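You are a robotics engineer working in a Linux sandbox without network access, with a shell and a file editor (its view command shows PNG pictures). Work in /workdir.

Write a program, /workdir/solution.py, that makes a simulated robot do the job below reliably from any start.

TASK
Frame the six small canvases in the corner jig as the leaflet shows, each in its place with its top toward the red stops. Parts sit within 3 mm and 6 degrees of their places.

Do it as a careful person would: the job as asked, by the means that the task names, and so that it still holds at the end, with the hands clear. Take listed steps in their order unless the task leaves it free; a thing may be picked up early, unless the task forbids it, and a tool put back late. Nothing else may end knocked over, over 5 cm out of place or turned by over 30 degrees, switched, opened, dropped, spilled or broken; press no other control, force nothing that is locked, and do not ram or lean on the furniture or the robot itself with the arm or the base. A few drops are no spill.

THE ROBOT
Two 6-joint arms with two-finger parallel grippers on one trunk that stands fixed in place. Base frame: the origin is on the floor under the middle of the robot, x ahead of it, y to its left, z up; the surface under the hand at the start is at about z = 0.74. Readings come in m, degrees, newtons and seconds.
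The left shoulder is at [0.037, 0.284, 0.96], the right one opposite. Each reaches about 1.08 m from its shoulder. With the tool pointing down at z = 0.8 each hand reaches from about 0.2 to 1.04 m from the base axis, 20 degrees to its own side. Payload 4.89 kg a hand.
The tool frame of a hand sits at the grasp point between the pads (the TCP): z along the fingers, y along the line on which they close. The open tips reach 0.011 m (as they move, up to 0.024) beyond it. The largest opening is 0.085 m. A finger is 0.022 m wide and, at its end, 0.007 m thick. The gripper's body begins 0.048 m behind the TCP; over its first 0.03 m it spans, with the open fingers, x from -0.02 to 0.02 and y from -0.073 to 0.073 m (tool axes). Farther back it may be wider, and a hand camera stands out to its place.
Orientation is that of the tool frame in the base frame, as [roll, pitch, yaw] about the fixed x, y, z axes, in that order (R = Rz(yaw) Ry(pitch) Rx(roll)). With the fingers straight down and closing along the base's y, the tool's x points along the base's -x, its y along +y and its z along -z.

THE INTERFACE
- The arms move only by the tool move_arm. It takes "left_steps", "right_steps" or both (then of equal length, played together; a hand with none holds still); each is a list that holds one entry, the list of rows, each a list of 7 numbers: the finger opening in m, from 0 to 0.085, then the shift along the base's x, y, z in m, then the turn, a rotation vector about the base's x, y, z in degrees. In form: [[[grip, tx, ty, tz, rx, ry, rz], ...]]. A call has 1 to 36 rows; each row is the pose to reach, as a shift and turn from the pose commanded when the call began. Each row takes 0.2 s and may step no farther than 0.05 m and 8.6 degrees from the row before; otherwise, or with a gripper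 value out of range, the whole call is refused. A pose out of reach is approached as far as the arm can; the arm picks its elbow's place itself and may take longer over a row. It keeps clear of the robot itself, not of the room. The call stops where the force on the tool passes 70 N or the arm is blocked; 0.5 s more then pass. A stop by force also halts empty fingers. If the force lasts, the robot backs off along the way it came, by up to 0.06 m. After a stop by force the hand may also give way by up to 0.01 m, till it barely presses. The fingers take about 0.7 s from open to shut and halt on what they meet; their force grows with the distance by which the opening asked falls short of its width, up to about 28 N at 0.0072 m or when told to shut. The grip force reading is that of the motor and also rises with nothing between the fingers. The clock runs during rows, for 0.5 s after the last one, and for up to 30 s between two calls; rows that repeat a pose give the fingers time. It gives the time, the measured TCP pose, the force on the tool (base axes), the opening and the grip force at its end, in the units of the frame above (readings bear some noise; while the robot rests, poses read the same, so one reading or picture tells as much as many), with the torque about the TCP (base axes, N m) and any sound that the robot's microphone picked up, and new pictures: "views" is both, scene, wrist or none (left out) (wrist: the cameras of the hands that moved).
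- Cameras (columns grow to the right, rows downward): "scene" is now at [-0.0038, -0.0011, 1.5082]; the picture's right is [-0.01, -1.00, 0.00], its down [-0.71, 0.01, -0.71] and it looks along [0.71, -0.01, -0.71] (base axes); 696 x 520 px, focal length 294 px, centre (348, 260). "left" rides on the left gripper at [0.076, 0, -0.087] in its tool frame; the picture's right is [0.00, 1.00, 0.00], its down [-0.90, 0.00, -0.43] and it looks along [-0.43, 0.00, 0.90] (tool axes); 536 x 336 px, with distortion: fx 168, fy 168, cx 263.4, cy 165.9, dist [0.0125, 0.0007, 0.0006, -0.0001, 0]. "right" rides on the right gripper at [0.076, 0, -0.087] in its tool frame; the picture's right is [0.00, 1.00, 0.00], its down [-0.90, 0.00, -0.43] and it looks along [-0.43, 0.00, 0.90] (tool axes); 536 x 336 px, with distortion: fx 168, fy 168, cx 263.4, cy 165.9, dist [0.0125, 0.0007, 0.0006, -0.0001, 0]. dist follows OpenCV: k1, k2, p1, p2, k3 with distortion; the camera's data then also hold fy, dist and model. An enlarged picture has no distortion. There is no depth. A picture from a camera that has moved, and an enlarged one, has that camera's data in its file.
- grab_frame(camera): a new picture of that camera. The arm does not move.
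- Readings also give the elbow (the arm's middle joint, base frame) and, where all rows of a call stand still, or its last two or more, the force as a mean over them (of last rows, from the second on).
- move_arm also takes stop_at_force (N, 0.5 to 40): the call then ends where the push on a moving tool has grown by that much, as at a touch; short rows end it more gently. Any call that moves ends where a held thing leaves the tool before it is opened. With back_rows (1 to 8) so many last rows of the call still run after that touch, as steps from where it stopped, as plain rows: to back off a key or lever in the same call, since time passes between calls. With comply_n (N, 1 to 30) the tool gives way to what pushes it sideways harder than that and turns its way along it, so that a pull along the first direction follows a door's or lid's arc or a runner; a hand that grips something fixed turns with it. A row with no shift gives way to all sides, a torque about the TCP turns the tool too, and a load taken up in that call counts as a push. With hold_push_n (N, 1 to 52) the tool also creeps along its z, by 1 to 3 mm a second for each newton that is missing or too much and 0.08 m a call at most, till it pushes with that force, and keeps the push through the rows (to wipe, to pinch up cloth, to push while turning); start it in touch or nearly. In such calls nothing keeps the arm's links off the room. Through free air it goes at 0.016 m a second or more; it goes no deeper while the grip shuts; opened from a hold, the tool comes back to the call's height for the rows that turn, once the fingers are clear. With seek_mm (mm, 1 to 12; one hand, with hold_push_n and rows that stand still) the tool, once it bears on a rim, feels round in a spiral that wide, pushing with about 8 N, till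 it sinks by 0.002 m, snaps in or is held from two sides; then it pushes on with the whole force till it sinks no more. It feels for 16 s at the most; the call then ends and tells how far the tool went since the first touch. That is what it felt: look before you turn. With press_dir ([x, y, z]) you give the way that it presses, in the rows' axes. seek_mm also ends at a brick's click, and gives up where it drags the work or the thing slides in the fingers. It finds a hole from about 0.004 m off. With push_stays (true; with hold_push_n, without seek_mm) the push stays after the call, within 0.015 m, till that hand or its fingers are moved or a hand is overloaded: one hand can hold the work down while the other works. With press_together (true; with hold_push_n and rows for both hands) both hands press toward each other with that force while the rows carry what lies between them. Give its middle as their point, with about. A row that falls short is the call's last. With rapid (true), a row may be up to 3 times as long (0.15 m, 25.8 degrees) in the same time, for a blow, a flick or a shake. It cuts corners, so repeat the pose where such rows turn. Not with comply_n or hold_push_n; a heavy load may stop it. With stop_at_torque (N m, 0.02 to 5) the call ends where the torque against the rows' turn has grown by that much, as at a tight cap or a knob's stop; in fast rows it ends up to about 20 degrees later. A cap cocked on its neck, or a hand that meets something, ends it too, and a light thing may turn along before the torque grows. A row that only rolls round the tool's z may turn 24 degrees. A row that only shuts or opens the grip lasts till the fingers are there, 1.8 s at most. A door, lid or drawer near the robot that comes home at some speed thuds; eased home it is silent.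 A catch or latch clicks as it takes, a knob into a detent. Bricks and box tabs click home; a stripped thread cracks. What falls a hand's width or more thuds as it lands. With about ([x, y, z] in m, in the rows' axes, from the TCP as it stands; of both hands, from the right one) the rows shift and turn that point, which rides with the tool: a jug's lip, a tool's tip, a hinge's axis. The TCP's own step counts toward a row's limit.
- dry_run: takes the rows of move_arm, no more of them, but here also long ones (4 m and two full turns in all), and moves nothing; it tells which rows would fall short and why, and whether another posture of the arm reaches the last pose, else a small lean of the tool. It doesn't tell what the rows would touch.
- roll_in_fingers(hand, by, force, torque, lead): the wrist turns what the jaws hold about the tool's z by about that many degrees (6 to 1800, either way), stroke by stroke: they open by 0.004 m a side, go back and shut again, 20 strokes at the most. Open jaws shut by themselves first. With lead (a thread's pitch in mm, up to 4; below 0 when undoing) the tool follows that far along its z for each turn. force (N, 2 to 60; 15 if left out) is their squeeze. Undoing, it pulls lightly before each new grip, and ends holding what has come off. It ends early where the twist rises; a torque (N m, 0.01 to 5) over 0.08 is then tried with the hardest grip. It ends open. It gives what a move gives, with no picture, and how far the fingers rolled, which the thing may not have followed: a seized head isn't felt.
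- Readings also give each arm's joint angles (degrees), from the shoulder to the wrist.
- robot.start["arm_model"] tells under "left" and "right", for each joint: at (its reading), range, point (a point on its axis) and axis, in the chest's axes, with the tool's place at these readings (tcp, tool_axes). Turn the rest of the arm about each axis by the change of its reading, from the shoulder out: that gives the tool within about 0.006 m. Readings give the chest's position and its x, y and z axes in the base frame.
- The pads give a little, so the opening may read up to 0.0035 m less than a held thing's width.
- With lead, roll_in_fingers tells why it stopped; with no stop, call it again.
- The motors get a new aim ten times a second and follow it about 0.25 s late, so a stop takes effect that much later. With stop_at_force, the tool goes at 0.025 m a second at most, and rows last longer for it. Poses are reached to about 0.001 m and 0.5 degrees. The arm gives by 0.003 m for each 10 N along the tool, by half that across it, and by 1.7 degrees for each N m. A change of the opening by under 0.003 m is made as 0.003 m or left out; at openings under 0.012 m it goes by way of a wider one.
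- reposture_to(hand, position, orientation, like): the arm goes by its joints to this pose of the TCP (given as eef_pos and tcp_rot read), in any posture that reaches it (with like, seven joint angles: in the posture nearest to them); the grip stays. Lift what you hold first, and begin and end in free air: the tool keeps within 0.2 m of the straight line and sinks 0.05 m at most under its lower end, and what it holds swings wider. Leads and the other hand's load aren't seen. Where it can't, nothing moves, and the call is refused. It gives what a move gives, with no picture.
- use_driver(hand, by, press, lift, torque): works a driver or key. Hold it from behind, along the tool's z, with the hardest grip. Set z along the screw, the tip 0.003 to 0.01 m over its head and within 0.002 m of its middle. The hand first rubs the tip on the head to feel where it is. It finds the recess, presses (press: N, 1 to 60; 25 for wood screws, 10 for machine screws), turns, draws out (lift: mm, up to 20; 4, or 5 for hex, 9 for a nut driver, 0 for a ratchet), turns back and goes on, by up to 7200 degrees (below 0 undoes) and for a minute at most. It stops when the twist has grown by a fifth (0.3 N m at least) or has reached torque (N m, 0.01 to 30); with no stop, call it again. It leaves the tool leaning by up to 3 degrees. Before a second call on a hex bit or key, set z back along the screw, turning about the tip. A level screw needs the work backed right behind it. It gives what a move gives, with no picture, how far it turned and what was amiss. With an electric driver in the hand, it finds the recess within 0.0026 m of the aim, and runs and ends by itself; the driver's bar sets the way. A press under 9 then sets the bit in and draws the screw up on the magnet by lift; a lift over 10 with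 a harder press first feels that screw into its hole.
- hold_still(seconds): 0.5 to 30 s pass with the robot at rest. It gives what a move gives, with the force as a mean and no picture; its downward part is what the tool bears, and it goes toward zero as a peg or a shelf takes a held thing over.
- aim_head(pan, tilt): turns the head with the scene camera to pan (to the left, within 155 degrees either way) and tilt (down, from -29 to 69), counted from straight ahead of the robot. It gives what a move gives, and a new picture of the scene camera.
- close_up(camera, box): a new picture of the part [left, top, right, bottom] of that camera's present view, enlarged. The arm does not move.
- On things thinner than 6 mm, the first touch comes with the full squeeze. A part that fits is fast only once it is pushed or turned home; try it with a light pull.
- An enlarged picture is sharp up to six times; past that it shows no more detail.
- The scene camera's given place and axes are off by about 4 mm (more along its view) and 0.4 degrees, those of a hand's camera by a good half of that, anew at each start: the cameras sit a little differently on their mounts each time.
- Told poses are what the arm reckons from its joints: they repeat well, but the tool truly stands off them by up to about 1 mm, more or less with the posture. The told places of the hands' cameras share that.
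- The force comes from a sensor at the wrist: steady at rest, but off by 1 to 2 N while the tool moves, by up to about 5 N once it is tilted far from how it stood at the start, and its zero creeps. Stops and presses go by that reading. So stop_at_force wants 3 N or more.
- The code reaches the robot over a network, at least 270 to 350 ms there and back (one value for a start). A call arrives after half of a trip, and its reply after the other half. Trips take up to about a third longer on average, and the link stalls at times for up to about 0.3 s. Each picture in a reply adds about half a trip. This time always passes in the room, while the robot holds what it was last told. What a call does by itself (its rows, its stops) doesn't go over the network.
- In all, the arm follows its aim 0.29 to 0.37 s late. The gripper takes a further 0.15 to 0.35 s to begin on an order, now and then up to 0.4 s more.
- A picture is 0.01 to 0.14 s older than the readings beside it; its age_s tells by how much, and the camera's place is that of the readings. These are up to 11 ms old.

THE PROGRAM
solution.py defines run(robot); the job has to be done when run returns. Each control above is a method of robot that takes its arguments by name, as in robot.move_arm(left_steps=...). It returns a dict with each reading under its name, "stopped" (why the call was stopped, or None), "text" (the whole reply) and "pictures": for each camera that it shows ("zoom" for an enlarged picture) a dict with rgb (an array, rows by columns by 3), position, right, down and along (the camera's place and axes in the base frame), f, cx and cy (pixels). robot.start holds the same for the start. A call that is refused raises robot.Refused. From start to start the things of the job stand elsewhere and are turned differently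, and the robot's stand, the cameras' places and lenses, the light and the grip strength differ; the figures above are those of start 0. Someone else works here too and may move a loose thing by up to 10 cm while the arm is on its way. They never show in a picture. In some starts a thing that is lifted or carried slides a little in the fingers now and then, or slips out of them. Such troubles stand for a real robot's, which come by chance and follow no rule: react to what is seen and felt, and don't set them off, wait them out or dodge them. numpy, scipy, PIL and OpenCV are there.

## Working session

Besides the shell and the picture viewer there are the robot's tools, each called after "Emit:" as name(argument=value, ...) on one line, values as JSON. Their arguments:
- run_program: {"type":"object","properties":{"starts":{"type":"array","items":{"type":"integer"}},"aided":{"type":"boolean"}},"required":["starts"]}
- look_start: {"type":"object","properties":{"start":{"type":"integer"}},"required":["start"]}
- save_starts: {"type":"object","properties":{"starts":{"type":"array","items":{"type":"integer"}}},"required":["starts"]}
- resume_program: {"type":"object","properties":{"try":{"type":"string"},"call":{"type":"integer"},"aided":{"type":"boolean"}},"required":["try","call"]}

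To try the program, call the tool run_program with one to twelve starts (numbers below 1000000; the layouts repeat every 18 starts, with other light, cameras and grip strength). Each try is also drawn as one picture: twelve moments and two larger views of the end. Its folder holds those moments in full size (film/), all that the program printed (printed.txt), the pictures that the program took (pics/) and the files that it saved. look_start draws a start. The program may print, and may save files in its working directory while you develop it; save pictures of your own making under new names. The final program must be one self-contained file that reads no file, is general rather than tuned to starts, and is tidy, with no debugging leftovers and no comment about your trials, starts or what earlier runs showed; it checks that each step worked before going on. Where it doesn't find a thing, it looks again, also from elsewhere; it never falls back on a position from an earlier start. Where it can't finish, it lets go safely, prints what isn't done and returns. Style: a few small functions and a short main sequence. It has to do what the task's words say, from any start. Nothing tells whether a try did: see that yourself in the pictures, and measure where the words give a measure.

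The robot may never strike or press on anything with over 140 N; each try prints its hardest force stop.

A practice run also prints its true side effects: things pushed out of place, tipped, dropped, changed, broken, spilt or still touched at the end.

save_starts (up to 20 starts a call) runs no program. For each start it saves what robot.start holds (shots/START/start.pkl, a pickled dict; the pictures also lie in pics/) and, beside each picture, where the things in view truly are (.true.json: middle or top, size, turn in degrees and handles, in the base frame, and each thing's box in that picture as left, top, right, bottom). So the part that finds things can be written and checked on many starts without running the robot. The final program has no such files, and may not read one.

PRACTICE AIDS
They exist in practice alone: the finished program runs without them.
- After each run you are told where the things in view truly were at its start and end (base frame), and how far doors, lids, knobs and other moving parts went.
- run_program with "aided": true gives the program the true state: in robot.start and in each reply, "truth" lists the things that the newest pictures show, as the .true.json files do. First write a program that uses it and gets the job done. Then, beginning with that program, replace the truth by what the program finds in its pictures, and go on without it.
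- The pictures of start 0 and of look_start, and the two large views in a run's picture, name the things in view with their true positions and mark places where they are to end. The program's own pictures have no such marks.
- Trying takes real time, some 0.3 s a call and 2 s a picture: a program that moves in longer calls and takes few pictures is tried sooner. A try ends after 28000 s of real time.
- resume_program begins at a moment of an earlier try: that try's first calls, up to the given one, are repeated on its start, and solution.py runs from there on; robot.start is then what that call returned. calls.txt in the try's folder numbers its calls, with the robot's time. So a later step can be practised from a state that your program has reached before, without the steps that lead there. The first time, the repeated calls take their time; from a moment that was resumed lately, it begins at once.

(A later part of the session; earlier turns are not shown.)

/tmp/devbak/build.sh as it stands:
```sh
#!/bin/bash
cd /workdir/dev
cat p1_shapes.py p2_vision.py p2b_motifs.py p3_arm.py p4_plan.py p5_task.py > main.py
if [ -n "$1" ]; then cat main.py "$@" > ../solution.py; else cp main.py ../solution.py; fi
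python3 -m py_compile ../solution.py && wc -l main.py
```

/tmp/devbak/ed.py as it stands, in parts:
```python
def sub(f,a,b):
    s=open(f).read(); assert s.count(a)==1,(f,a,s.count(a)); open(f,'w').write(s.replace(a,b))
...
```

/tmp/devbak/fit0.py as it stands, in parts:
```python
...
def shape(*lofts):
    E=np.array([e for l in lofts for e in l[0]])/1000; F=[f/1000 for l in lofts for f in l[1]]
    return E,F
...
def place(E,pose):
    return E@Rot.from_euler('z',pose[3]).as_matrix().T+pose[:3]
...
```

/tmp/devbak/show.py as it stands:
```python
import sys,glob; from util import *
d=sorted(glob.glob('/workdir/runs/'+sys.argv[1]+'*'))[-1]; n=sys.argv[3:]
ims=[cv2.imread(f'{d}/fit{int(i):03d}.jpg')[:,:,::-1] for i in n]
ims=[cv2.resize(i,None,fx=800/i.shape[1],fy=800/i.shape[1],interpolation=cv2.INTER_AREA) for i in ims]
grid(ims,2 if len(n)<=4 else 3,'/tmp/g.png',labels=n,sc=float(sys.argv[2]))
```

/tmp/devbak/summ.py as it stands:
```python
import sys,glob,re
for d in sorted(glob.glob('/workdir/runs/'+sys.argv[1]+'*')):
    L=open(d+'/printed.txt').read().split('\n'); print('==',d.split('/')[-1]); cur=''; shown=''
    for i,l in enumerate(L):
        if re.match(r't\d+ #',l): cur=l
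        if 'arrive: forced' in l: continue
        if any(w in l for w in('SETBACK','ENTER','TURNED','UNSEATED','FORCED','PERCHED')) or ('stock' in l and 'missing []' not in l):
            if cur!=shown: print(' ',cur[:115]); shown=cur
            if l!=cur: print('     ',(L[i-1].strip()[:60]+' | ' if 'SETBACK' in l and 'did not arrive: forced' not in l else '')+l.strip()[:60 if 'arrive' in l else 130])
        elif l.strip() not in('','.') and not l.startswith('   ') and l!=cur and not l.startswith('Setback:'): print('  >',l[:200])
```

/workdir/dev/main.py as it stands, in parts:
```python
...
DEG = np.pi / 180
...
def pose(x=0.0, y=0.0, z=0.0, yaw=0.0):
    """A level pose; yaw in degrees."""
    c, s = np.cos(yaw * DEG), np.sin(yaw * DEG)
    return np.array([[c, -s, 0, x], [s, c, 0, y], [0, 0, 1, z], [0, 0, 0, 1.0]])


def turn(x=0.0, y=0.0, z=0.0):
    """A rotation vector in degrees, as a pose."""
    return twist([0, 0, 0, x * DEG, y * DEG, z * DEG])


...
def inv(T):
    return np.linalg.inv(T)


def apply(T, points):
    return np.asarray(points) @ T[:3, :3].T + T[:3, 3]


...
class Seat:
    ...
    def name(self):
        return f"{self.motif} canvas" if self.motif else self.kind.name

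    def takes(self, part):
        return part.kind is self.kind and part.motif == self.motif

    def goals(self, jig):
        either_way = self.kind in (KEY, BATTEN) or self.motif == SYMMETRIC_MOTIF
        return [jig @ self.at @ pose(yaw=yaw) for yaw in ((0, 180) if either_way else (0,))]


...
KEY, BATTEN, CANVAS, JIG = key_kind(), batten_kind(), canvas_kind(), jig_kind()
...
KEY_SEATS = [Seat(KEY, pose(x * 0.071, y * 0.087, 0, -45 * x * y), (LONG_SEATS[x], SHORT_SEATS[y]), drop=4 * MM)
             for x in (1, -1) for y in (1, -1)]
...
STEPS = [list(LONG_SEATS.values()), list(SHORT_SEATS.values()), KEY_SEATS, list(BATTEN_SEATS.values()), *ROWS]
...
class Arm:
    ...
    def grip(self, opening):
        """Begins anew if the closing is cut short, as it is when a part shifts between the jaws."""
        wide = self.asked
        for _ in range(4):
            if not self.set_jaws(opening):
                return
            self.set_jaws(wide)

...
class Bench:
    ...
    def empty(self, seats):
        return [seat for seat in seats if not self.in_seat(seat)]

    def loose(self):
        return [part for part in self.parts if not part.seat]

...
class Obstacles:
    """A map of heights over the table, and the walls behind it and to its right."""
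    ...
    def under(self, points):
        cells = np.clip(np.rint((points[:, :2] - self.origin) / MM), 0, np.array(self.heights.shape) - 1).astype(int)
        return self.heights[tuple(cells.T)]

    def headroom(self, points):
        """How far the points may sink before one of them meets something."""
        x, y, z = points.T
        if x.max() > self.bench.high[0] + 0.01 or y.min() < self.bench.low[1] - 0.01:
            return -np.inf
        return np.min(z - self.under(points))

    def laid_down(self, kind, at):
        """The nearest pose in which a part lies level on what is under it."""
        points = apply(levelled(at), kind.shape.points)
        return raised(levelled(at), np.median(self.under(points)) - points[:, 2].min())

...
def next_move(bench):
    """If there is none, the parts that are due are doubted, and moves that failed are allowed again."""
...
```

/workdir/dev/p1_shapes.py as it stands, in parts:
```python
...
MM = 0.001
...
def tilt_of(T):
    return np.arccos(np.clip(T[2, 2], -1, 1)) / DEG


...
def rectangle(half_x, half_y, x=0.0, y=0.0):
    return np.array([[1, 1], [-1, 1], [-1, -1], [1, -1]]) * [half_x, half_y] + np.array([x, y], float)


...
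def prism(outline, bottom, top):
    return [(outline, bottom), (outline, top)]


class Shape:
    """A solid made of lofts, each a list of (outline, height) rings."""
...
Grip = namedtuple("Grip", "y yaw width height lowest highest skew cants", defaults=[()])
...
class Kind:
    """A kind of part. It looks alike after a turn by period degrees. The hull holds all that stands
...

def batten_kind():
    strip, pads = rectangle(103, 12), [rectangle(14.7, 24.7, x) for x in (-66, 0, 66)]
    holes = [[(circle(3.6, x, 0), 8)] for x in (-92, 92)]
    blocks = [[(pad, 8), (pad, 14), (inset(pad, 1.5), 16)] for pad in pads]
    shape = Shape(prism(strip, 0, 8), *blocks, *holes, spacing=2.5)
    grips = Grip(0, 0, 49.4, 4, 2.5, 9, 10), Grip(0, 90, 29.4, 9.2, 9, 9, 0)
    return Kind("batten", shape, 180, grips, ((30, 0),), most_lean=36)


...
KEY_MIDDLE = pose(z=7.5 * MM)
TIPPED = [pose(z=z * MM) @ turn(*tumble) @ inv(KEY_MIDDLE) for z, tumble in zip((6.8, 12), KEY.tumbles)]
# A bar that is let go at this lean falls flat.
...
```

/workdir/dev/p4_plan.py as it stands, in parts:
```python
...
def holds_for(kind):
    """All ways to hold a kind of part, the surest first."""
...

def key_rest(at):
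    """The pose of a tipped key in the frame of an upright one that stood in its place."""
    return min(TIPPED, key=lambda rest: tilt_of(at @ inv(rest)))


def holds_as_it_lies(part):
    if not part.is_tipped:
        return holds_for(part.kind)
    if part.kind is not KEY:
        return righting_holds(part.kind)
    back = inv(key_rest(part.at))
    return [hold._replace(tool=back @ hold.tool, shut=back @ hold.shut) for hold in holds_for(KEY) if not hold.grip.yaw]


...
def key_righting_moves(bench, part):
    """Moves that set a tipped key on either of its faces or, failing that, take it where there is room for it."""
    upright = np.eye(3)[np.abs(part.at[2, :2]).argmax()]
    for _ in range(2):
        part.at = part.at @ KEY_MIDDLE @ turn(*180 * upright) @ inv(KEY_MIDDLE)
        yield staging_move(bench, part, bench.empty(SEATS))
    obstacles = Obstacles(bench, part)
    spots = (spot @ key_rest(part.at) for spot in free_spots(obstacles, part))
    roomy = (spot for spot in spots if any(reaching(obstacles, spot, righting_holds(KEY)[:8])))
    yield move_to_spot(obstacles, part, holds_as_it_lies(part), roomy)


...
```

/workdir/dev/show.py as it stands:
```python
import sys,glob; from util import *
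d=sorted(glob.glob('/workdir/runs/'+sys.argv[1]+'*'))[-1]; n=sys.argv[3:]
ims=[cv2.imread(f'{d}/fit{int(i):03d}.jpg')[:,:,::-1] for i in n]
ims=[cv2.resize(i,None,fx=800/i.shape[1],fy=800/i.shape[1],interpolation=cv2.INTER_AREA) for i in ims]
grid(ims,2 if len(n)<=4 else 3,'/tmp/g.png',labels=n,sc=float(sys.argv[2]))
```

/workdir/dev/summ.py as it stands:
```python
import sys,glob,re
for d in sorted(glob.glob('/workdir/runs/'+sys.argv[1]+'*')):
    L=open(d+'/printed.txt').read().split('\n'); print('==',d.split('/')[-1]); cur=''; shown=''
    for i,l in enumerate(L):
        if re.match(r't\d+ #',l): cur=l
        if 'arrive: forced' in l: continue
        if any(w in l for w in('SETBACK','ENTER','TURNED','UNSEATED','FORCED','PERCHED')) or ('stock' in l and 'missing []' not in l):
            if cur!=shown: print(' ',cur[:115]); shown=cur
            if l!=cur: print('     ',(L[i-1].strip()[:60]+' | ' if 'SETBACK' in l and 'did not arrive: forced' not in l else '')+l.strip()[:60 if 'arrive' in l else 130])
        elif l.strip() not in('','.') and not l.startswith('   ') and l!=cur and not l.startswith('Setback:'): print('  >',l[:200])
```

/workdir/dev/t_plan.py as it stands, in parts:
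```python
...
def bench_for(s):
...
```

Emit:
run_program(starts=[72,73,75,77,81,85], aided=true)

```text
start 72: the program ran to its end; ended at 1634 s after 707 calls; force stops 0; side effects: none; picture: runs/039_start72/film.png
truly, at the start (base frame, m): long frame bar middle [0.71, 0.083, 0.752], turned 7.0 degrees; short frame bar middle [0.673, 0.181, 0.752], turned 174.0 degrees; long frame bar middle [0.689, -0.301, 0.752], turned 0.0 degrees; short frame bar middle [0.681, -0.373, 0.752], turned 176.0 degrees; bow tie key middle [0.615, -0.209, 0.747], turned 29.0 degrees; bow tie key middle [0.993, -0.44, 0.747], turned -18.0 degrees; bow tie key middle [0.823, 0.147, 0.747], turned -176.0 degrees; bow tie key middle [0.88, 0.119, 0.747], turned -103.0 degrees; mounting batten middle [0.696, 0.382, 0.748], turned 143.0 degrees; mounting batten middle [0.717, -0.462, 0.748], turned 11.0 degrees; dandelion canvas middle [0.946, -0.51, 0.751], turned -99.0 degrees; zebra canvas middle [0.881, -0.336, 0.748], turned -103.0 degrees; ladybird canvas middle [0.976, 0.234, 0.751], turned -10.0 degrees; leopard canvas middle [0.939, 0.361, 0.748], turned 149.0 degrees; ginkgo canvas middle [0.895, -0.432, 0.748], turned -87.0 degrees; knot canvas middle [0.867, 0.262, 0.75], turned 72.0 degrees
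truly, at the end (base frame, m): long frame bar middle [0.686, -0.105, 0.761], turned -90.0 degrees; short frame bar middle [0.765, -0.2, 0.761], turned 0.0 degrees; long frame bar middle [0.844, -0.105, 0.761], turned 90.0 degrees; short frame bar middle [0.765, -0.01, 0.761], turned 180.0 degrees; bow tie key middle [0.836, -0.192, 0.756], turned -135.0 degrees; bow tie key middle [0.756, -0.232, 0.761], turned 146.0 degrees; bow tie key middle [0.836, -0.018, 0.756], turned 134.0 degrees; bow tie key middle [0.695, -0.018, 0.756], turned -135.0 degrees; mounting batten middle [0.696, 0.382, 0.748], turned 143.0 degrees; mounting batten middle [0.717, -0.462, 0.748], turned 11.0 degrees; dandelion canvas middle [0.946, -0.51, 0.751], turned -99.0 degrees; zebra canvas middle [0.881, -0.336, 0.748], turned -103.0 degrees; ladybird canvas middle [0.976, 0.234, 0.751], turned -10.0 degrees; leopard canvas middle [0.939, 0.361, 0.748], turned 149.0 degrees; ginkgo canvas middle [0.895, -0.432, 0.748], turned -87.0 degrees; knot canvas middle [0.867, 0.262, 0.75], turned 72.0 degrees
                                                                                                                                                                                                                                                                                                                                                                                                                                                                                                                                                                                                                                                                                                                                                                                                                                                                                                                                                                                                                                                                                                                                                                                                                                                                                                                                                    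                                                                                                                                                                                                                                                                                                                                                                                                                                                                                                                                                                                                                                                                                                                                                                                                                                                                                                                                                                                                                                                                                                                                                                                                                                              .

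start 73: the program ran to its end; ended at 1314 s after 715 calls; force stops 0; side effects: none; picture: runs/039_start73/film.png
truly, at the start (base frame, m): long frame bar middle [0.555, -0.007, 0.752], turned 0.0 degrees; short frame bar middle [0.571, 0.062, 0.752], turned 4.0 degrees; long frame bar middle [0.565, -0.398, 0.752], turned 0.0 degrees; short frame bar middle [0.549, -0.481, 0.752], turned 2.0 degrees; bow tie key middle [0.459, -0.352, 0.747], turned -156.0 degrees; bow tie key middle [0.707, -0.536, 0.747], turned 43.0 degrees; bow tie key middle [0.447, 0.231, 0.747], turned -123.0 degrees; bow tie key middle [0.522, 0.134, 0.747], turned -49.0 degrees; mounting batten middle [0.722, 0.22, 0.748], turned 70.0 degrees; mounting batten middle [0.548, -0.56, 0.748], turned -4.0 degrees; dandelion canvas middle [0.657, -0.636, 0.751], turned 92.0 degrees; zebra canvas middle [0.448, -0.282, 0.748], turned 47.0 degrees; ladybird canvas middle [0.714, -0.006, 0.751], turned 0.0 degrees; leopard canvas middle [0.514, 0.315, 0.748], turned -174.0 degrees; ginkgo canvas middle [0.866, -0.591, 0.748], turned -131.0 degrees; knot canvas middle [0.845, 0.089, 0.75], turned 4.0 degrees
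truly, at the end (base frame, m): long frame bar middle [0.536, -0.205, 0.761], turned -90.0 degrees; short frame bar middle [0.616, -0.11, 0.761], turned 180.0 degrees; long frame bar middle [0.694, -0.205, 0.761], turned 90.0 degrees; short frame bar middle [0.615, -0.3, 0.761], turned 0.0 degrees; bow tie key middle [0.544, -0.292, 0.756], turned 136.0 degrees; bow tie key middle [0.686, -0.292, 0.756], turned 45.0 degrees; bow tie key middle [0.544, -0.118, 0.756], turned -136.0 degrees; bow tie key middle [0.686, -0.118, 0.756], turned -45.0 degrees; mounting batten middle [0.657, -0.205, 0.765], turned 90.0 degrees; mounting batten middle [0.573, -0.204, 0.765], turned 90.0 degrees; dandelion canvas middle [0.657, -0.139, 0.776], turned -90.0 degrees; zebra canvas middle [0.657, -0.205, 0.773], turned 90.0 degrees; ladybird canvas middle [0.657, -0.271, 0.776], turned -90.0 degrees; leopard canvas middle [0.573, -0.138, 0.773], turned -90.0 degrees; ginkgo canvas middle [0.573, -0.204, 0.773], turned -90.0 degrees; knot canvas middle [0.574, -0.27, 0.775], turned -90.0 degrees
                                                                                                                                                                                                                                                                                                                                                                                                                                                                                                                                                                                                                                                                                                                                                                                                                                                                                                                                                                                                                                                                                                                                                                                                                                                                                                                                                   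                                                                                                                                                                                                                                                                                                                                                                                                                                                                                                                                                                                                                                                                                                                                                                                                                                                                                                                                                                                                                                                                                                                                                                                                                                               .

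start 75: the program ran to its end; ended at 1726 s after 886 calls; force stops 0; side effects: none; picture: runs/039_start75/film.png
truly, at the start (base frame, m): long frame bar middle [0.73, 0.084, 0.752], turned 5.0 degrees; short frame bar middle [0.699, 0.162, 0.752], turned 4.0 degrees; long frame bar middle [0.716, -0.275, 0.752], turned 6.0 degrees; short frame bar middle [0.674, -0.375, 0.752], turned -3.0 degrees; bow tie key middle [0.863, -0.306, 0.747], turned -116.0 degrees; bow tie key middle [0.929, -0.526, 0.747], turned -17.0 degrees; bow tie key middle [0.995, 0.187, 0.747], turned -13.0 degrees; bow tie key middle [0.597, 0.234, 0.747], turned 22.0 degrees; mounting batten middle [0.695, 0.325, 0.748], turned 83.0 degrees; mounting batten middle [0.701, -0.461, 0.748], turned 2.0 degrees; dandelion canvas middle [0.739, -0.54, 0.751], turned -98.0 degrees; zebra canvas middle [0.888, -0.388, 0.748], turned 3.0 degrees; ladybird canvas middle [1.038, 0.264, 0.751], turned -145.0 degrees; leopard canvas middle [0.898, 0.21, 0.748], turned 27.0 degrees; ginkgo canvas middle [1.045, -0.442, 0.748], turned 146.0 degrees; knot canvas middle [0.804, 0.377, 0.75], turned 154.0 degrees
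truly, at the end (base frame, m): long frame bar middle [0.686, -0.105, 0.761], turned -90.0 degrees; short frame bar middle [0.766, -0.01, 0.761], turned -180.0 degrees; long frame bar middle [0.844, -0.105, 0.761], turned 90.0 degrees; short frame bar middle [0.766, -0.2, 0.761], turned 0.0 degrees; bow tie key middle [0.836, -0.192, 0.756], turned -135.0 degrees; bow tie key middle [0.695, -0.192, 0.756], turned 137.0 degrees; bow tie key middle [0.836, -0.018, 0.756], turned 135.0 degrees; bow tie key middle [0.695, -0.018, 0.756], turned 43.0 degrees; mounting batten middle [0.723, -0.106, 0.765], turned 90.0 degrees; mounting batten middle [0.807, -0.105, 0.765], turned 90.0 degrees; dandelion canvas middle [0.807, -0.039, 0.776], turned -90.0 degrees; zebra canvas middle [0.807, -0.105, 0.773], turned 90.0 degrees; ladybird canvas middle [0.807, -0.171, 0.776], turned -90.0 degrees; leopard canvas middle [0.723, -0.04, 0.773], turned -90.0 degrees; ginkgo canvas middle [0.723, -0.106, 0.773], turned -90.0 degrees; knot canvas middle [0.723, -0.172, 0.775], turned -90.0 degrees
                                                                                                                                                                                                                                                                                                                                                                                                                                                                                                                                                                                                                                                                                                                                                                                                                                                                                                                                                                                                                                                                                                                                                                                                                                                                                                                                                  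                                                                                                                                                                                                                                                                                                                                                                                                                                                                                                                                                                                                                                                                                                                                                                                                                                                                                                                                                                                                                                                                                                                                                                                                                                                .

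start 77: the program ran to its end; ended at 1715 s after 912 calls; force stops 0; side effects: none; picture: runs/039_start77/film.png
truly, at the start (base frame, m): long frame bar middle [0.697, 0.039, 0.752], turned 8.0 degrees; short frame bar middle [0.804, 0.159, 0.752], turned 6.0 degrees; long frame bar middle [0.711, -0.353, 0.752], turned -2.0 degrees; short frame bar middle [0.73, -0.417, 0.752], turned 0.0 degrees; bow tie key middle [0.649, -0.592, 0.747], turned -59.0 degrees; bow tie key middle [0.742, -0.578, 0.747], turned -160.0 degrees; bow tie key middle [0.966, 0.124, 0.747], turned 45.0 degrees; bow tie key middle [0.815, 0.228, 0.747], turned -13.0 degrees; mounting batten middle [0.728, 0.376, 0.748], turned 9.0 degrees; mounting batten middle [0.741, -0.517, 0.748], turned 3.0 degrees; dandelion canvas middle [1.028, -0.512, 0.751], turned 179.0 degrees; zebra canvas middle [0.938, -0.415, 0.748], turned -84.0 degrees; ladybird canvas middle [0.638, 0.148, 0.751], turned -123.0 degrees; leopard canvas middle [0.898, 0.293, 0.748], turned -32.0 degrees; ginkgo canvas middle [0.905, -0.537, 0.748], turned -60.0 degrees; knot canvas middle [0.888, 0.068, 0.75], turned -70.0 degrees
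truly, at the end (base frame, m): long frame bar middle [0.686, -0.155, 0.761], turned -90.0 degrees; short frame bar middle [0.764, -0.06, 0.761], turned -180.0 degrees; long frame bar middle [0.844, -0.155, 0.761], turned 90.0 degrees; short frame bar middle [0.765, -0.25, 0.761], turned 0.0 degrees; bow tie key middle [0.694, -0.242, 0.756], turned -45.0 degrees; bow tie key middle [0.836, -0.068, 0.756], turned 136.0 degrees; bow tie key middle [0.836, -0.241, 0.756], turned 44.0 degrees; bow tie key middle [0.693, -0.068, 0.756], turned 45.0 degrees; mounting batten middle [0.807, -0.154, 0.765], turned -90.0 degrees; mounting batten middle [0.722, -0.155, 0.765], turned 90.0 degrees; dandelion canvas middle [0.807, -0.088, 0.776], turned -90.0 degrees; zebra canvas middle [0.807, -0.154, 0.773], turned -90.0 degrees; ladybird canvas middle [0.807, -0.22, 0.776], turned -90.0 degrees; leopard canvas middle [0.721, -0.089, 0.773], turned -90.0 degrees; ginkgo canvas middle [0.722, -0.155, 0.773], turned -90.0 degrees; knot canvas middle [0.722, -0.221, 0.775], turned -90.0 degrees
                                                                                                                                                                                                                                                                                                                                                                                                                                                                                                                                                                                                                                                                                                                                                                                                                                                                                                                                                                                                                                                                                                                                                                                                                                                                                                                                                 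                                                                                                                                                                                                                                                                                                                                                                                                                                                                                                                                                                                                                                                                                                                                                                                                                                                                                                                                                                                                                                                                                                                                                                                                                                                 .

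start 81: the program ran to its end; ended at 1329 s after 693 calls; force stops 0; side effects: none; picture: runs/039_start81/film.png
truly, at the start (base frame, m): long frame bar middle [0.7, 0.09, 0.752], turned -4.0 degrees; short frame bar middle [0.69, 0.161, 0.752], turned -1.0 degrees; long frame bar middle [0.693, -0.304, 0.752], turned 2.0 degrees; short frame bar middle [0.72, -0.379, 0.752], turned -2.0 degrees; bow tie key middle [0.688, -0.522, 0.747], turned 112.0 degrees; bow tie key middle [0.799, -0.546, 0.747], turned 157.0 degrees; bow tie key middle [0.854, 0.345, 0.747], turned -66.0 degrees; bow tie key middle [0.603, 0.361, 0.747], turned 174.0 degrees; mounting batten middle [0.71, 0.245, 0.748], turned -2.0 degrees; mounting batten middle [0.713, -0.463, 0.748], turned -2.0 degrees; dandelion canvas middle [1.046, -0.507, 0.751], turned -89.0 degrees; zebra canvas middle [0.878, -0.502, 0.748], turned -144.0 degrees; ladybird canvas middle [1.012, 0.209, 0.751], turned -86.0 degrees; leopard canvas middle [0.711, 0.353, 0.748], turned -68.0 degrees; ginkgo canvas middle [0.881, -0.318, 0.748], turned 12.0 degrees; knot canvas middle [0.874, 0.083, 0.75], turned -8.0 degrees
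truly, at the end (base frame, m): long frame bar middle [0.686, -0.105, 0.761], turned -90.0 degrees; short frame bar middle [0.765, -0.01, 0.761], turned 180.0 degrees; long frame bar middle [0.844, -0.105, 0.761], turned 90.0 degrees; short frame bar middle [0.766, -0.2, 0.761], turned 0.0 degrees; bow tie key middle [0.836, -0.018, 0.756], turned -45.0 degrees; bow tie key middle [0.694, -0.192, 0.756], turned 137.0 degrees; mounting batten middle [0.723, -0.105, 0.765], turned -90.0 degrees; mounting batten middle [0.807, -0.104, 0.765], turned 90.0 degrees; dandelion canvas middle [0.807, -0.038, 0.776], turned -90.0 degrees; zebra canvas middle [0.807, -0.104, 0.773], turned -90.0 degrees; ladybird canvas middle [0.808, -0.17, 0.776], turned -90.0 degrees; leopard canvas middle [0.723, -0.039, 0.773], turned -90.0 degrees; ginkgo canvas middle [0.723, -0.105, 0.773], turned -90.0 degrees; knot canvas middle [0.723, -0.171, 0.775], turned -90.0 degrees
                                                                                                                                                                                                                                                                                                                                                                                                                                                                                                                                                                                                                                                                                                                                                                                                                                                                                                                                                                                                                                                                                                                                                                                                                                                                                                                                                                                                                                                                                   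                                                                                                                                                                                                                                                                                                                                                                                                                                                                                                                                                                                                                                                                                                                                                                                                                                                                                                                                                                                                                                                                                                               .

start 85: the program ran to its end; ended at 3147 s after 1302 calls; force stops 0; side effects: none; picture: runs/039_start85/film.png
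truly, at the start (base frame, m): long frame bar middle [0.703, 0.08, 0.752], turned -4.0 degrees; short frame bar middle [0.583, -0.138, 0.752], turned -88.0 degrees; long frame bar middle [0.718, -0.337, 0.752], turned -7.0 degrees; short frame bar middle [0.703, -0.433, 0.752], turned 2.0 degrees; bow tie key middle [0.798, -0.611, 0.747], turned -170.0 degrees; bow tie key middle [1.089, -0.467, 0.747], turned -162.0 degrees; bow tie key middle [0.92, 0.271, 0.747], turned 115.0 degrees; bow tie key middle [0.819, 0.277, 0.747], turned -85.0 degrees; mounting batten middle [0.736, 0.199, 0.748], turned 5.0 degrees; mounting batten middle [0.741, -0.519, 0.748], turned -5.0 degrees; dandelion canvas middle [0.905, -0.566, 0.751], turned -85.0 degrees; zebra canvas middle [1.007, -0.492, 0.748], turned 42.0 degrees; ladybird canvas middle [0.983, 0.125, 0.751], turned 40.0 degrees; leopard canvas middle [0.718, 0.304, 0.748], turned 108.0 degrees; ginkgo canvas middle [0.874, -0.435, 0.748], turned -106.0 degrees; knot canvas middle [0.885, 0.1, 0.75], turned -95.0 degrees
truly, at the end (base frame, m): long frame bar middle [0.686, -0.155, 0.761], turned -90.0 degrees; short frame bar middle [0.765, -0.06, 0.761], turned -180.0 degrees; long frame bar middle [0.844, -0.155, 0.761], turned 90.0 degrees; short frame bar middle [0.765, -0.25, 0.761], turned 0.0 degrees; bow tie key middle [0.836, -0.068, 0.756], turned 135.0 degrees; bow tie key middle [0.732, -0.315, 0.747], turned 28.0 degrees; bow tie key middle [0.694, -0.242, 0.756], turned 135.0 degrees; bow tie key middle [0.694, -0.068, 0.756], turned -135.0 degrees; mounting batten middle [0.736, 0.199, 0.748], turned 5.0 degrees; mounting batten middle [0.741, -0.519, 0.748], turned -5.0 degrees; dandelion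 canvas middle [0.905, -0.566, 0.751], turned -85.0 degrees; zebra canvas middle [1.007, -0.492, 0.748], turned 42.0 degrees; ladybird canvas middle [0.983, 0.125, 0.751], turned 40.0 degrees; leopard canvas middle [0.718, 0.304, 0.748], turned 108.0 degrees; ginkgo canvas middle [0.874, -0.435, 0.748], turned -106.0 degrees; knot canvas middle [0.885, 0.1, 0.75], turned -95.0 degrees
                                                                                                                                                                                                                                                                                                                                                                                                                                                                                                                                                                                                                                                                                                                                                                                                                                                                                                                                                                                                                                                                                                                                                                                                                                                                                                                                                                                                                                                                                                                                                                                                                                                                                                                                                                                                                                                                                                                                                                                                                                                                                            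                                                                                                                                                                                                                                                                                                                                                                                                                                                                                                      .
```

```bash
cd /workdir/dev; python3 summ.py 039_start72 | cut -c1-165 | tail -32; python3 summ.py 039_start85 | cut -c1-165 | tail -42; grep -c FORCED ../runs/039*/printed.txt
```

```text
  t155 #85 short bar right from [0.675, 0.18] w 10 lean 0 skew 0 cant 0 to [0.0, -0.095]  
      FORCED at [-0.073, 0.217, 0.076]
  t250 #133 bow tie key right from [0.615, -0.209] w 13.6 lean 0 skew 0 cant 0 to [0.071, -0.087]  
      FORCED at [-0.081, -0.099, 0.07]
  t435 #242 bow tie key right from [0.992, -0.441] w 13.6 lean -15 skew 0 cant 0 to [0.042, -0.183] STAGE 
      fit84 sight 0.06 [-3.2 8.4 0.1|0.0 0.0 -25.4] f797 | SETBACK the bow tie key is not where it was seen
  t505 #275 bow tie key right from [0.807, -0.289] w 13.6 lean 0 skew 0 cant 0 to [-0.071, -0.087]  
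      FORCED at [-0.046, -0.108, 0.07]
      stock 8 missing ['bow tie key'] 0.06
      ENTER bow tie key in  level truth [0.756, -0.232, 0.761] off [ 0.  0. -0.] yaw 146.0/-4 tilt 90/90
      ENTER bow tie key in  level truth [0.756, -0.232, 0.761] off | SETBACK no bow tie key was found within reach
      stock 8 missing ['bow tie key'] 0.06
      ENTER bow tie key in  level truth [0.756, -0.232, 0.761] off [ 0. -0. -0.] yaw 146.0/12 tilt 90/90
      ENTER bow tie key in  level truth [0.756, -0.232, 0.761] off | SETBACK no bow tie key was found within reach
      stock 8 missing ['bow tie key'] 0.06
      ENTER bow tie key in  level truth [0.756, -0.232, 0.761] off [ 0. -0. -0.] yaw 146.0/-12 tilt 90/90
      ENTER bow tie key in  level truth [0.756, -0.232, 0.761] off | SETBACK no bow tie key was found within reach
      stock 8 missing ['bow tie key'] 0.06
      ENTER bow tie key in  leaning truth [0.756, -0.232, 0.761] off [ 1. -0.  6.] yaw 146.0/-15 tilt 90/81
  t722 #372 bow tie key right from [0.751, -0.236] w 13.6 lean -39 skew -50 cant 49 to [-0.024, -0.18] STAGE PERCHED
      fit138 sight 0.27 [1.0 1.6 -3.2|0.8 7.6 4.6] f808 | SETBACK the bow tie key is not where it was seen
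  t752 #389 bow tie key left from [0.77, 0.521] w 13.6 lean 0 skew 0 cant 0 to [-0.071, -0.087]  
      fit146 sight 0.10 [6.5 -5.2 0.0|0.0 0.0 -8.7] f833 | SETBACK the bow tie key is not where it was seen
      stock 8 missing ['bow tie key'] 0.06
      fit220 look_again 0.29 [1.8 5.8 -0.1|-0.0 -0.0 3.9] f607 | SETBACK no bow tie key was found within reach
      stock 8 missing ['bow tie key'] 0.06
      ENTER bow tie key in  leaning truth [0.756, -0.232, 0.761] off [ 111. -210.    9.] yaw 146.0/33 tilt 90/77
  t1617 #702 bow tie key right from [0.865, -0.449] w 13.6 lean 45 skew 0 cant 0 to [0.042, -0.183] STAGE PERCHED
      fit288 sight 0.12 [1.7 5.1 4.7|-10.1 -1.2 -4.5] f785 | SETBACK the bow tie key is not where it was seen
  > Not in the frame: bow tie key, batten, batten, dandelion canvas, zebra canvas, ladybird canvas, leopard canvas, ginkgo canvas, knot canvas
  > VERDICT [('bow tie key', [0.756, -0.232, 0.761], 146.0), ('batten', [0.717, -0.462, 0.748], 11.0), ('batten', [0.717, -0.462, 0.748], 11.0), ('dandelion canvas',
  > JIG [0.7654, -0.1058, 0.7489] -0.21 t 1633.4 cpu 491
      FORCED at [0.018, -0.198, 0.042]
  t430 #227 bow tie key right from [0.76, -0.339] w 13.6 lean 0 skew 0 cant 0 to [0.071, -0.087]  
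      fit77 sight 0.23 [-0.7 -2.1 0.0|0.0 0.0 3.1] f844 | SETBACK the bow tie key is not where it was seen
      stock 10 missing ['bow tie key'] 0.14
      ENTER bow tie key in  level truth [0.76, -0.34, 0.747] off [1. 1. 1.] yaw -99.0/80 tilt 90/89
  t489 #253 bow tie key right from [0.768, -0.34] w 24 lean 45 skew 0 cant 0 to [-0.001, -0.184] STAGE PERCHED
      FORCED at [-0.01, -0.185, 0.042]
  t536 #281 bow tie key right from [0.742, -0.333] w 13.6 lean 0 skew 0 cant 0 to [-0.071, -0.087]  
      FORCED at [-0.063, -0.103, 0.07]
  t587 #308 bow tie key right from [0.799, -0.61] w 24 lean 36 skew 0 cant 0 to [0.019, -0.264] STAGE 
      FORCED at [0.027, -0.397, 0.051]
  t801 #419 bow tie key left from [0.614, 0.582] w 13.6 lean 0 skew 0 cant 0 to [-0.04, 0.196] STAGE 
      fit136 sight 0.11 [-0.3 0.6 -0.0|0.0 0.0 -29.8] f845 | SETBACK the bow tie key is not where it was seen
      stock 8 missing ['bow tie key'] 0.14
      ENTER bow tie key in  leaning truth [0.732, -0.315, 0.747] off [-3. -6.  0.] yaw 28.0/-57 tilt 90/107
  t1151 #549 bow tie key right from [0.726, -0.315] w 13.6 lean 45 skew 0 cant 0 to [-0.041, -0.184] STAGE PERCHED
      fit194 sight 0.17 [-4.0 -1.2 -0.6|1.4 1.1 -4.3] f785 | SETBACK the bow tie key is not where it was seen
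      stock 8 missing ['bow tie key'] 0.14
      ENTER bow tie key in  leaning truth [0.732, -0.315, 0.747] off [-4. -3. -3.] yaw 28.0/-31 tilt 90/85
  t1192 #568 bow tie key right from [0.724, -0.311] w 13.6 lean 45 skew 0 cant 0 to [-0.041, -0.184] STAGE PERCHED
      fit202 sight 0.16 [-8.2 -3.0 -2.6|0.7 0.7 9.7] f744 | SETBACK the bow tie key is not where it was seen
      stock 8 missing ['bow tie key'] 0.14
      ENTER bow tie key in  leaning truth [0.732, -0.315, 0.747] off [-4. -3. -3.] yaw 28.0/-27 tilt 90/86
  t1235 #589 bow tie key right from [0.725, -0.311] w 13.6 lean -87 skew 0 cant 0 to [-0.047, -0.18] STAGE PERCHED
      fit212 sight 0.25 [-2.3 -1.2 -3.1|-3.1 6.3 -4.2] f899 | SETBACK the bow tie key is not where it was seen
      stock 8 missing ['bow tie key'] 0.14
      fit294 STRAY bow tie key 0.21 at [1.127, 0.614, 0.741] aroun | SETBACK no bow tie key was found within reach
      stock 8 missing ['bow tie key'] 0.14
      fit370 STRAY bow tie key 0.25 at [1.126, 0.627, 0.744] aroun | SETBACK no bow tie key was found within reach
      stock 8 missing ['bow tie key'] 0.14
      fit446 STRAY bow tie key 0.22 at [1.132, 0.641, 0.744] aroun | SETBACK no bow tie key was found within reach
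      UNSEATED bow tie key
      stock 8 missing ['bow tie key', 'bow tie key'] 0.14
      ENTER bow tie key in seat level truth [0.694, -0.068, 0.756] off [ 0. -0.  1.] yaw -135.0/45 tilt 0/0
      fit524 STRAY bow tie key 0.24 at [1.124, 0.293, 0.744] aroun | SETBACK no bow tie key was found within reach
      stock 8 missing ['bow tie key'] 0.14
      ENTER bow tie key in  leaning truth [0.732, -0.315, 0.747] off [ 0. -0.  3.] yaw 28.0/-153 tilt 90/89
  t3132 #1297 bow tie key right from [0.729, -0.309] w 13.6 lean 55 skew 0 cant 0 to [-0.041, -0.184] STAGE PERCHED
      fit536 sight 0.18 [1.9 3.6 -2.7|-0.5 11.6 7.5] f744 | SETBACK the bow tie key is not where it was seen
  > Not in the frame: bow tie key, batten, batten, dandelion canvas, zebra canvas, ladybird canvas, leopard canvas, ginkgo canvas, knot canvas
  > VERDICT [('bow tie key', [0.732, -0.315, 0.747], 28.0), ('batten', [0.736, 0.199, 0.748], 5.0), ('batten', [0.736, 0.199, 0.748], 5.0), ('dandelion canvas', [0.9
  > JIG [0.7653, -0.1549, 0.7491] 0.07 t 3146.4 cpu 901
../runs/039_start72/printed.txt:3
../runs/039_start73/printed.txt:8
../runs/039_start75/printed.txt:8
../runs/039_start77/printed.txt:8
../runs/039_start81/printed.txt:8
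../runs/039_start85/printed.txt:5
```

```bash
cd /workdir/dev; python3 - <<'E'
import glob,re,collections
C=collections.Counter(); N=collections.Counter()
for f in sorted(glob.glob('/workdir/runs/0[1-3]*/printed.txt')):
    cur=None
    for l in open(f):
        m=re.match(r't\d+ #\d+ (.*?) (left|right) from',l)
        if m:
            cur=m.group(1); cur=cur if cur.split()[-1] in('bar','key','batten') else 'canvas'; N[cur]+=1
        if 'SETBACK' in l and 'left the tool' in l: C[cur]+=1
print(C,N)
E
grep -n "STRAY\|look_again" ../runs/039_start85/printed.txt | grep -n "0.732, -0.315\|look_again" | sed -n 1,400p | awk '/STRAY/{ if ($0 ~ /at \[0\.7[0-9]*, -0\.3/) print }' | cut -c1-190 | head -12
```

```text
Counter({'canvas': 16, 'batten': 6, 'long bar': 6, 'bow tie key': 4, 'short bar': 1}) Counter({'canvas': 538, 'bow tie key': 459, 'batten': 180, 'long bar': 168, 'short bar': 127})
53:299:   fit186 STRAY bow tie key 0.59 at [0.723, -0.3, 0.756] around [0.63, -0.11] truth [0.732, -0.315, 0.747] off [-6.  9.  9.] yaw 28.0/23 tilt 90/87
58:304:   fit191 STRAY bow tie key 0.62 at [0.732, -0.326, 0.751] around [0.63, -0.26] truth [0.732, -0.315, 0.747] off [-3. -5. -0.] yaw 28.0/-56 tilt 90/120
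67:348:   fit220 STRAY bow tie key 0.60 at [0.729, -0.309, 0.748] around [0.73, -0.32] truth [0.732, -0.315, 0.747] off [ 0. -0.  1.] yaw 28.0/27 tilt 90/90
70:351:   fit223 STRAY bow tie key 0.52 at [0.729, -0.308, 0.747] around [0.78, -0.26] truth [0.732, -0.315, 0.747] off [ 0.  1. -1.] yaw 28.0/26 tilt 90/94
73:354:   fit226 STRAY bow tie key 0.65 at [0.729, -0.309, 0.749] around [0.78, -0.41] truth [0.732, -0.315, 0.747] off [ 1. -1.  2.] yaw 28.0/25 tilt 90/91
76:357:   fit229 STRAY bow tie key 0.58 at [0.728, -0.308, 0.748] around [0.63, -0.26] truth [0.732, -0.315, 0.747] off [0. 0. 1.] yaw 28.0/29 tilt 90/88
79:360:   fit232 STRAY bow tie key 0.39 at [0.72, -0.334, 0.756] around [0.63, -0.41] truth [0.732, -0.315, 0.747] off [-14. -12.   8.] yaw 28.0/-108 tilt 90/99
87:368:   fit240 STRAY bow tie key 0.56 at [0.723, -0.3, 0.755] around [0.63, -0.11] truth [0.732, -0.315, 0.747] off [-5.  9.  8.] yaw 28.0/29 tilt 90/88
142:431:   fit300 STRAY bow tie key 0.61 at [0.729, -0.308, 0.748] around [0.73, -0.32] truth [0.732, -0.315, 0.747] off [ 0. -0.  1.] yaw 28.0/28 tilt 90/90
145:434:   fit303 STRAY bow tie key 0.62 at [0.739, -0.319, 0.754] around [0.78, -0.26] truth [0.732, -0.315, 0.747] off [4. 3. 6.] yaw 28.0/-104 tilt 90/99
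148:437:   fit306 STRAY bow tie key 0.68 at [0.729, -0.309, 0.749] around [0.78, -0.41] truth [0.732, -0.315, 0.747] off [ 1. -1.  1.] yaw 28.0/25 tilt 90/91
151:440:   fit309 STRAY bow tie key 0.58 at [0.729, -0.308, 0.747] around [0.63, -0.26] truth [0.732, -0.315, 0.747] off [ 1. -0.  1.] yaw 28.0/28 tilt 90/87
```

```bash
cd /workdir/dev; python3 show.py 039_start85 0.55 194 202 212 536; cp /tmp/g.png /tmp/g1.png; grep -n "ENTER" -B3 ../runs/039_start72/printed.txt | cut -c1-120 | head -8
```

```text
186-   fit104 STRAY bow tie key 0.49 at [0.76, -0.239, 0.762] around [0.72, -0.21] truth [0.756, -0.232, 0.761] off [ 1.
187-   fit105 look_again 0.70 [0.2 0.3 0.4|0.1 -0.9 0.3] f682
188-   fit106 look_again 0.69 [-0.0 -0.0 0.0|0.0 0.0 0.0] f682
189:   ENTER bow tie key in  level truth [0.756, -0.232, 0.761] off [ 0.  0. -0.] yaw 146.0/-4 tilt 90/90
--
199-   stock 8 missing ['bow tie key'] 0.06
200-   fit114 look_again 0.71 [-0.4 0.1 0.0|-0.1 0.1 -0.3] f682
201-   fit115 look_again 0.71 [-0.1 -0.0 -0.0|-0.0 -0.0 -0.0] f682
```

View /tmp/g1.png

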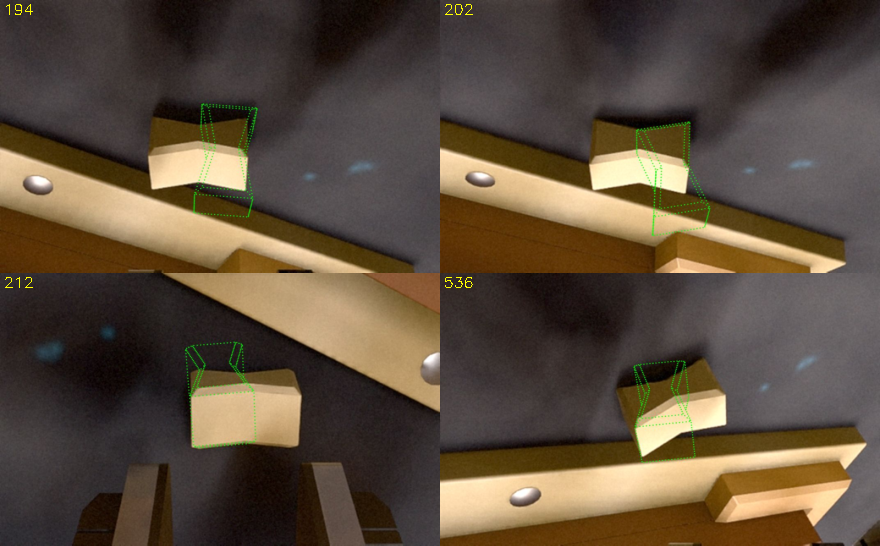

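```bash
cd /workdir/dev; cat t_tip.py; cat t_plan.py
```

```text
from t_plan import *
def state(seed):
    r=np.random.default_rng(seed); b=bench_for(seed%18)
    for st in STEPS[:2]:
        for s in st:
            p=next(p for p in b.loose() if s.takes(p)); p.at,p.seat=s.goals(b.jig)[0],s
    keys=[p for p in b.loose() if p.kind is KEY]; r.shuffle(keys)
    for p,s in zip(keys[1:],KEY_SEATS[1:]): p.at,p.seat=s.goals(b.jig)[0],s
    p=keys[0]; o=Obstacles(b,p); src=p.at[:2,3]
    for _ in range(500):
        xy=src+(b.jig[:2,3]-src)*r.random()**1.3+r.normal(0,.02,2)
        at=o.laid_down(KEY,pose(*xy,.74,r.uniform(0,360))@turn(*[(0,0),(90,0),(90,0),(0,90)][seed%4]))
        P=apply(at,KEY.shape.points)
        if abs(o.headroom(P))<.0005 and np.ptp(o.under(P))<.001 and xy[0]>b.low[0]+.01: p.at=at; return b,p
if __name__=='__main__':
  for seed in range(int(sys.argv[1]),int(sys.argv[2])):
    b,p=state(seed); w=(inv(b.jig)@p.at)[:3,3].round(3).tolist(); log=[]; t0=time.time()
    for _ in range(6):
        if not b.empty(KEY_SEATS): break
        try: m=next_move(b)
        except Setback as e: log.append('FAIL'); break
        m.part.at,m.part.seat=m.goal,m.seat; log.append(m.part.kind.name[:3]+'%+d'%round(np.arcsin(m.hold.tool[2,0])/DEG))
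    if b.empty(KEY_SEATS) or len(log)>2: print(seed,['up','side','side','end'][seed%4],w,log,round(time.time()-t0),flush=True)
  print('done')
import time, sys, pickle, os
exec(''.join(open(f).read() for f in ('p1_shapes.py','p2_vision.py','p3_arm.py','p4_plan.py')))
from data import *
class R: start=pickle.load(open('/workdir/shots/0/start.pkl','rb'))
def bench_for(s):
    f=f'/tmp/bench{s}.pkl'
    if not os.path.exists(f):
        D=survey(s); full=View(D['full'],told_pose(D['full'])); v=View(stitch(D['tiles']),told_pose(D['tiles'][0]))
        low,high=find_table(full); jig=find_jig(v,low,high); lf,_=fit(full,LEAFLET,jig@pose(.16,0,-PLATE),leeway(70,130,rz=8))
        v.blockers=[(LEAFLET_SHADE,lf)]
        F=find_parts(v,Finder(v,low-.03,high+.03),[q.kind for q in SEATS],[footprint(JIG.shape,jig)])
        P=[]
        for k,at in F:
            t=min(D['truth'],key=lambda t:np.linalg.norm(at[:2,3]-t['centre'][:2])); m=None
            if k is CANVAS:
                m=t['name'].split()[0]
                if abs(wrap(yaw_of(at)-t['yaw']))>90: at=at@pose(yaw=180)
            at[2,3]=TABLE_Z; P.append((k.name,at,m))
        pickle.dump((low,high,jig,lf,P),open(f,'wb'))
    b=Bench(R); b.low,b.high,b.jig,b.leaflet,P=pickle.load(open(f,'rb'))
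    b.relief=relief_of(b)
    K={k.name:k for k in (LONG_BAR,SHORT_BAR,KEY,BATTEN,CANVAS)}
    b.parts=[Part(K[n],at,None,m) for n,at,m in P]
    for a in b.arms: a.tool=a.home
    return b
def simulate(b,verbose=False):
    log=[]
    for step in STEPS:
        for _ in range(14):
            seats=[q for q in step if not b.in_seat(q)]
            if not seats: break
            try: m=next_move(b)
            except Setback as e:
                log.append('FAIL '+str(e)+str([p.at[:2,3].round(3) for p in b.parts if not p.seat and any(q.takes(p) for q in seats)])); break
            a=m.arm; g,a.opening=m.part.at@m.hold.tool,m.hold.opening; lean=round(np.arcsin(m.hold.tool[2,0])/DEG); tag=''
            for o in b.arms:
                if o is not a: o.tool=o.home
            try:
                r=route(Obstacles(b),a,raised(g,HOVER)); a.tool=raised(g,HOVER); a.opening=m.hold.grip.width*MM
                a.load=Load(m.part,inv(m.hold.shut),0); r2=route(Obstacles(b,m.part),a,raised(m.goal@m.hold.shut,HOVER)); a.load=None
                tag=""
            except Setback as e: tag='NOROUTE'
            a.tool=raised(m.goal@m.hold.shut,HOVER); m.part.at=m.goal; m.part.seat=m.seat
            log.append((m.part.motif or m.part.kind.name)[:3]+a.side[0].upper()+('%+d'%lean if lean else '')+('s%d'%m.hold.skew if m.hold.skew else '')+('c%d'%round(np.arcsin(m.hold.tool[2,1])/DEG) if abs(m.hold.tool[2,1])>.01 else '')+tag+('' if m.seat else '>'))
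    return log
if __name__=='__main__':
    for s in map(int,sys.argv[1:]):
        b=bench_for(s); t0=time.time(); log=simulate(b); print(s,round(time.time()-t0),'leaf',(inv(b.jig)@b.leaflet)[0,3].round(3),' '.join(log),flush=True)
```

```bash
cd /workdir/dev; cat > t_tip2.py <<'E'
# keys dropped near or in the frame
from t_plan import *
def state(seed):
    r=np.random.default_rng(seed); b=bench_for(seed%18)
    for st in STEPS[:2]:
        for s in st:
            p=next(p for p in b.loose() if s.takes(p)); p.at,p.seat=s.goals(b.jig)[0],s
    keys=[p for p in b.loose() if p.kind is KEY]; r.shuffle(keys); seats=list(KEY_SEATS); r.shuffle(seats)
    for p,s in zip(keys[1:],seats[1:]): p.at,p.seat=s.goals(b.jig)[0],s
    p=keys[0]; o=Obstacles(b,p)
    for _ in range(2000):
        xy=b.jig[:2,3]+r.uniform([-.14,-.16],[.12,.16])
        at=o.laid_down(KEY,pose(*xy,.74,r.uniform(0,360))@turn(*[(0,0),(90,0),(90,0),(0,90)][seed%4]))
        P=apply(at,KEY.shape.points)
        if abs(o.headroom(P))<.0005 and np.ptp(o.under(P))<.001 and xy[0]>b.low[0]+.01: p.at=at; return b,p
if __name__=='__main__':
  nf=0
  for seed in range(int(sys.argv[1]),int(sys.argv[2])):
    b,p=state(seed); w=apply(inv(b.jig)@p.at,(0,0,.0075)).round(3).tolist(); log=[]; t0=time.time()
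    for _ in range(6):
        if not b.empty(KEY_SEATS): break
        try: m=next_move(b)
        except Setback as e: log.append('FAIL'); break
        m.part.at,m.part.seat=m.goal,m.seat; log.append(m.part.kind.name[:3]+'%+d'%round(np.arcsin(m.hold.tool[2,0])/DEG))
    if b.empty(KEY_SEATS): nf+=1; print(seed,['up','side','side','end'][seed%4],w,log,round(time.time()-t0),flush=True)
  print('done',nf)
E
export OMP_NUM_THREADS=1; timeout 570 python3 t_tip2.py 0 50 > /tmp/a.txt 2>&1 & timeout 570 python3 t_tip2.py 50 100 > /tmp/b.txt 2>&1; wait; cat /tmp/a.txt /tmp/b.txt | cut -c1-150
```

```text
19 end [-0.052, 0.13, 0.012] ['FAIL'] 11
47 end [0.114, -0.05, 0.012] ['FAIL'] 8
done 2
55 end [-0.08, -0.01, 0.02] ['FAIL'] 10
58 side [0.115, -0.024, 0.007] ['FAIL'] 7
done 2
```

```bash
cd /workdir/dev; python3 - <<'E'
from ed import *
sub('p1_shapes.py','''def batten_kind():''','''def tipped_key(tumble):
    """The box that a key fills after this tumble, as a kind of its own, and the key's pose in that box."""
    x, y, z = np.abs(apply(turn(*tumble), (12, 6.8, 7.5)))
    grips = [Grip(0, yaw, 2 * half, None, 2.5, 2 * z - 5, 40 if half < 10 else 10, (8, 16))
             for yaw, half in ((0, y), (90, x))]
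    box = Kind("tipped key", Shape(prism(rectangle(x, y), 0, 2 * z)), grips=grips)
    return box, pose(z=z * MM) @ turn(*tumble) @ inv(KEY_MIDDLE)


def batten_kind():''')
sub('p1_shapes.py','''TIPPED = [pose(z=z * MM) @ turn(*tumble) @ inv(KEY_MIDDLE) for z, tumble in zip((6.8, 12), KEY.tumbles)]''','''TIPPED_KEYS = [tipped_key(tumble) for tumble in KEY.tumbles]''')
sub('p4_plan.py','''def key_rest(at):
    """The pose of a tipped key in the frame of an upright one that stood in its place."""
    return min(TIPPED, key=lambda rest: tilt_of(at @ inv(rest)))
''','''def key_box(at):
    """The box that a tipped key fills, and the key's pose in it."""
    return min(TIPPED_KEYS, key=lambda tipped: tilt_of(at @ inv(tipped[1])))
''')
sub('p4_plan.py','''    back = inv(key_rest(part.at))
    return [hold._replace(tool=back @ hold.tool, shut=back @ hold.shut) for hold in holds_for(KEY) if not hold.grip.yaw]
''','''    box, in_box = key_box(part.at)
    return [hold._replace(tool=inv(in_box) @ hold.tool, shut=inv(in_box) @ hold.shut) for hold in holds_for(box)]
''')
sub('p4_plan.py','''spot @ key_rest(part.at) for''','''spot @ key_box(part.at)[1] for''')
E
./build.sh dbg.py; export OMP_NUM_THREADS=1; timeout 570 python3 t_tip2.py 0 60 > /tmp/a.txt 2>&1 & timeout 570 python3 t_tip2.py 55 115 > /tmp/b.txt 2>&1; wait; cat /tmp/a.txt /tmp/b.txt | cut -c1-150
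```

```text
1533 main.py
done 0
100 up [0.113, 0.03, 0.008] ['FAIL'] 5
done 1
```

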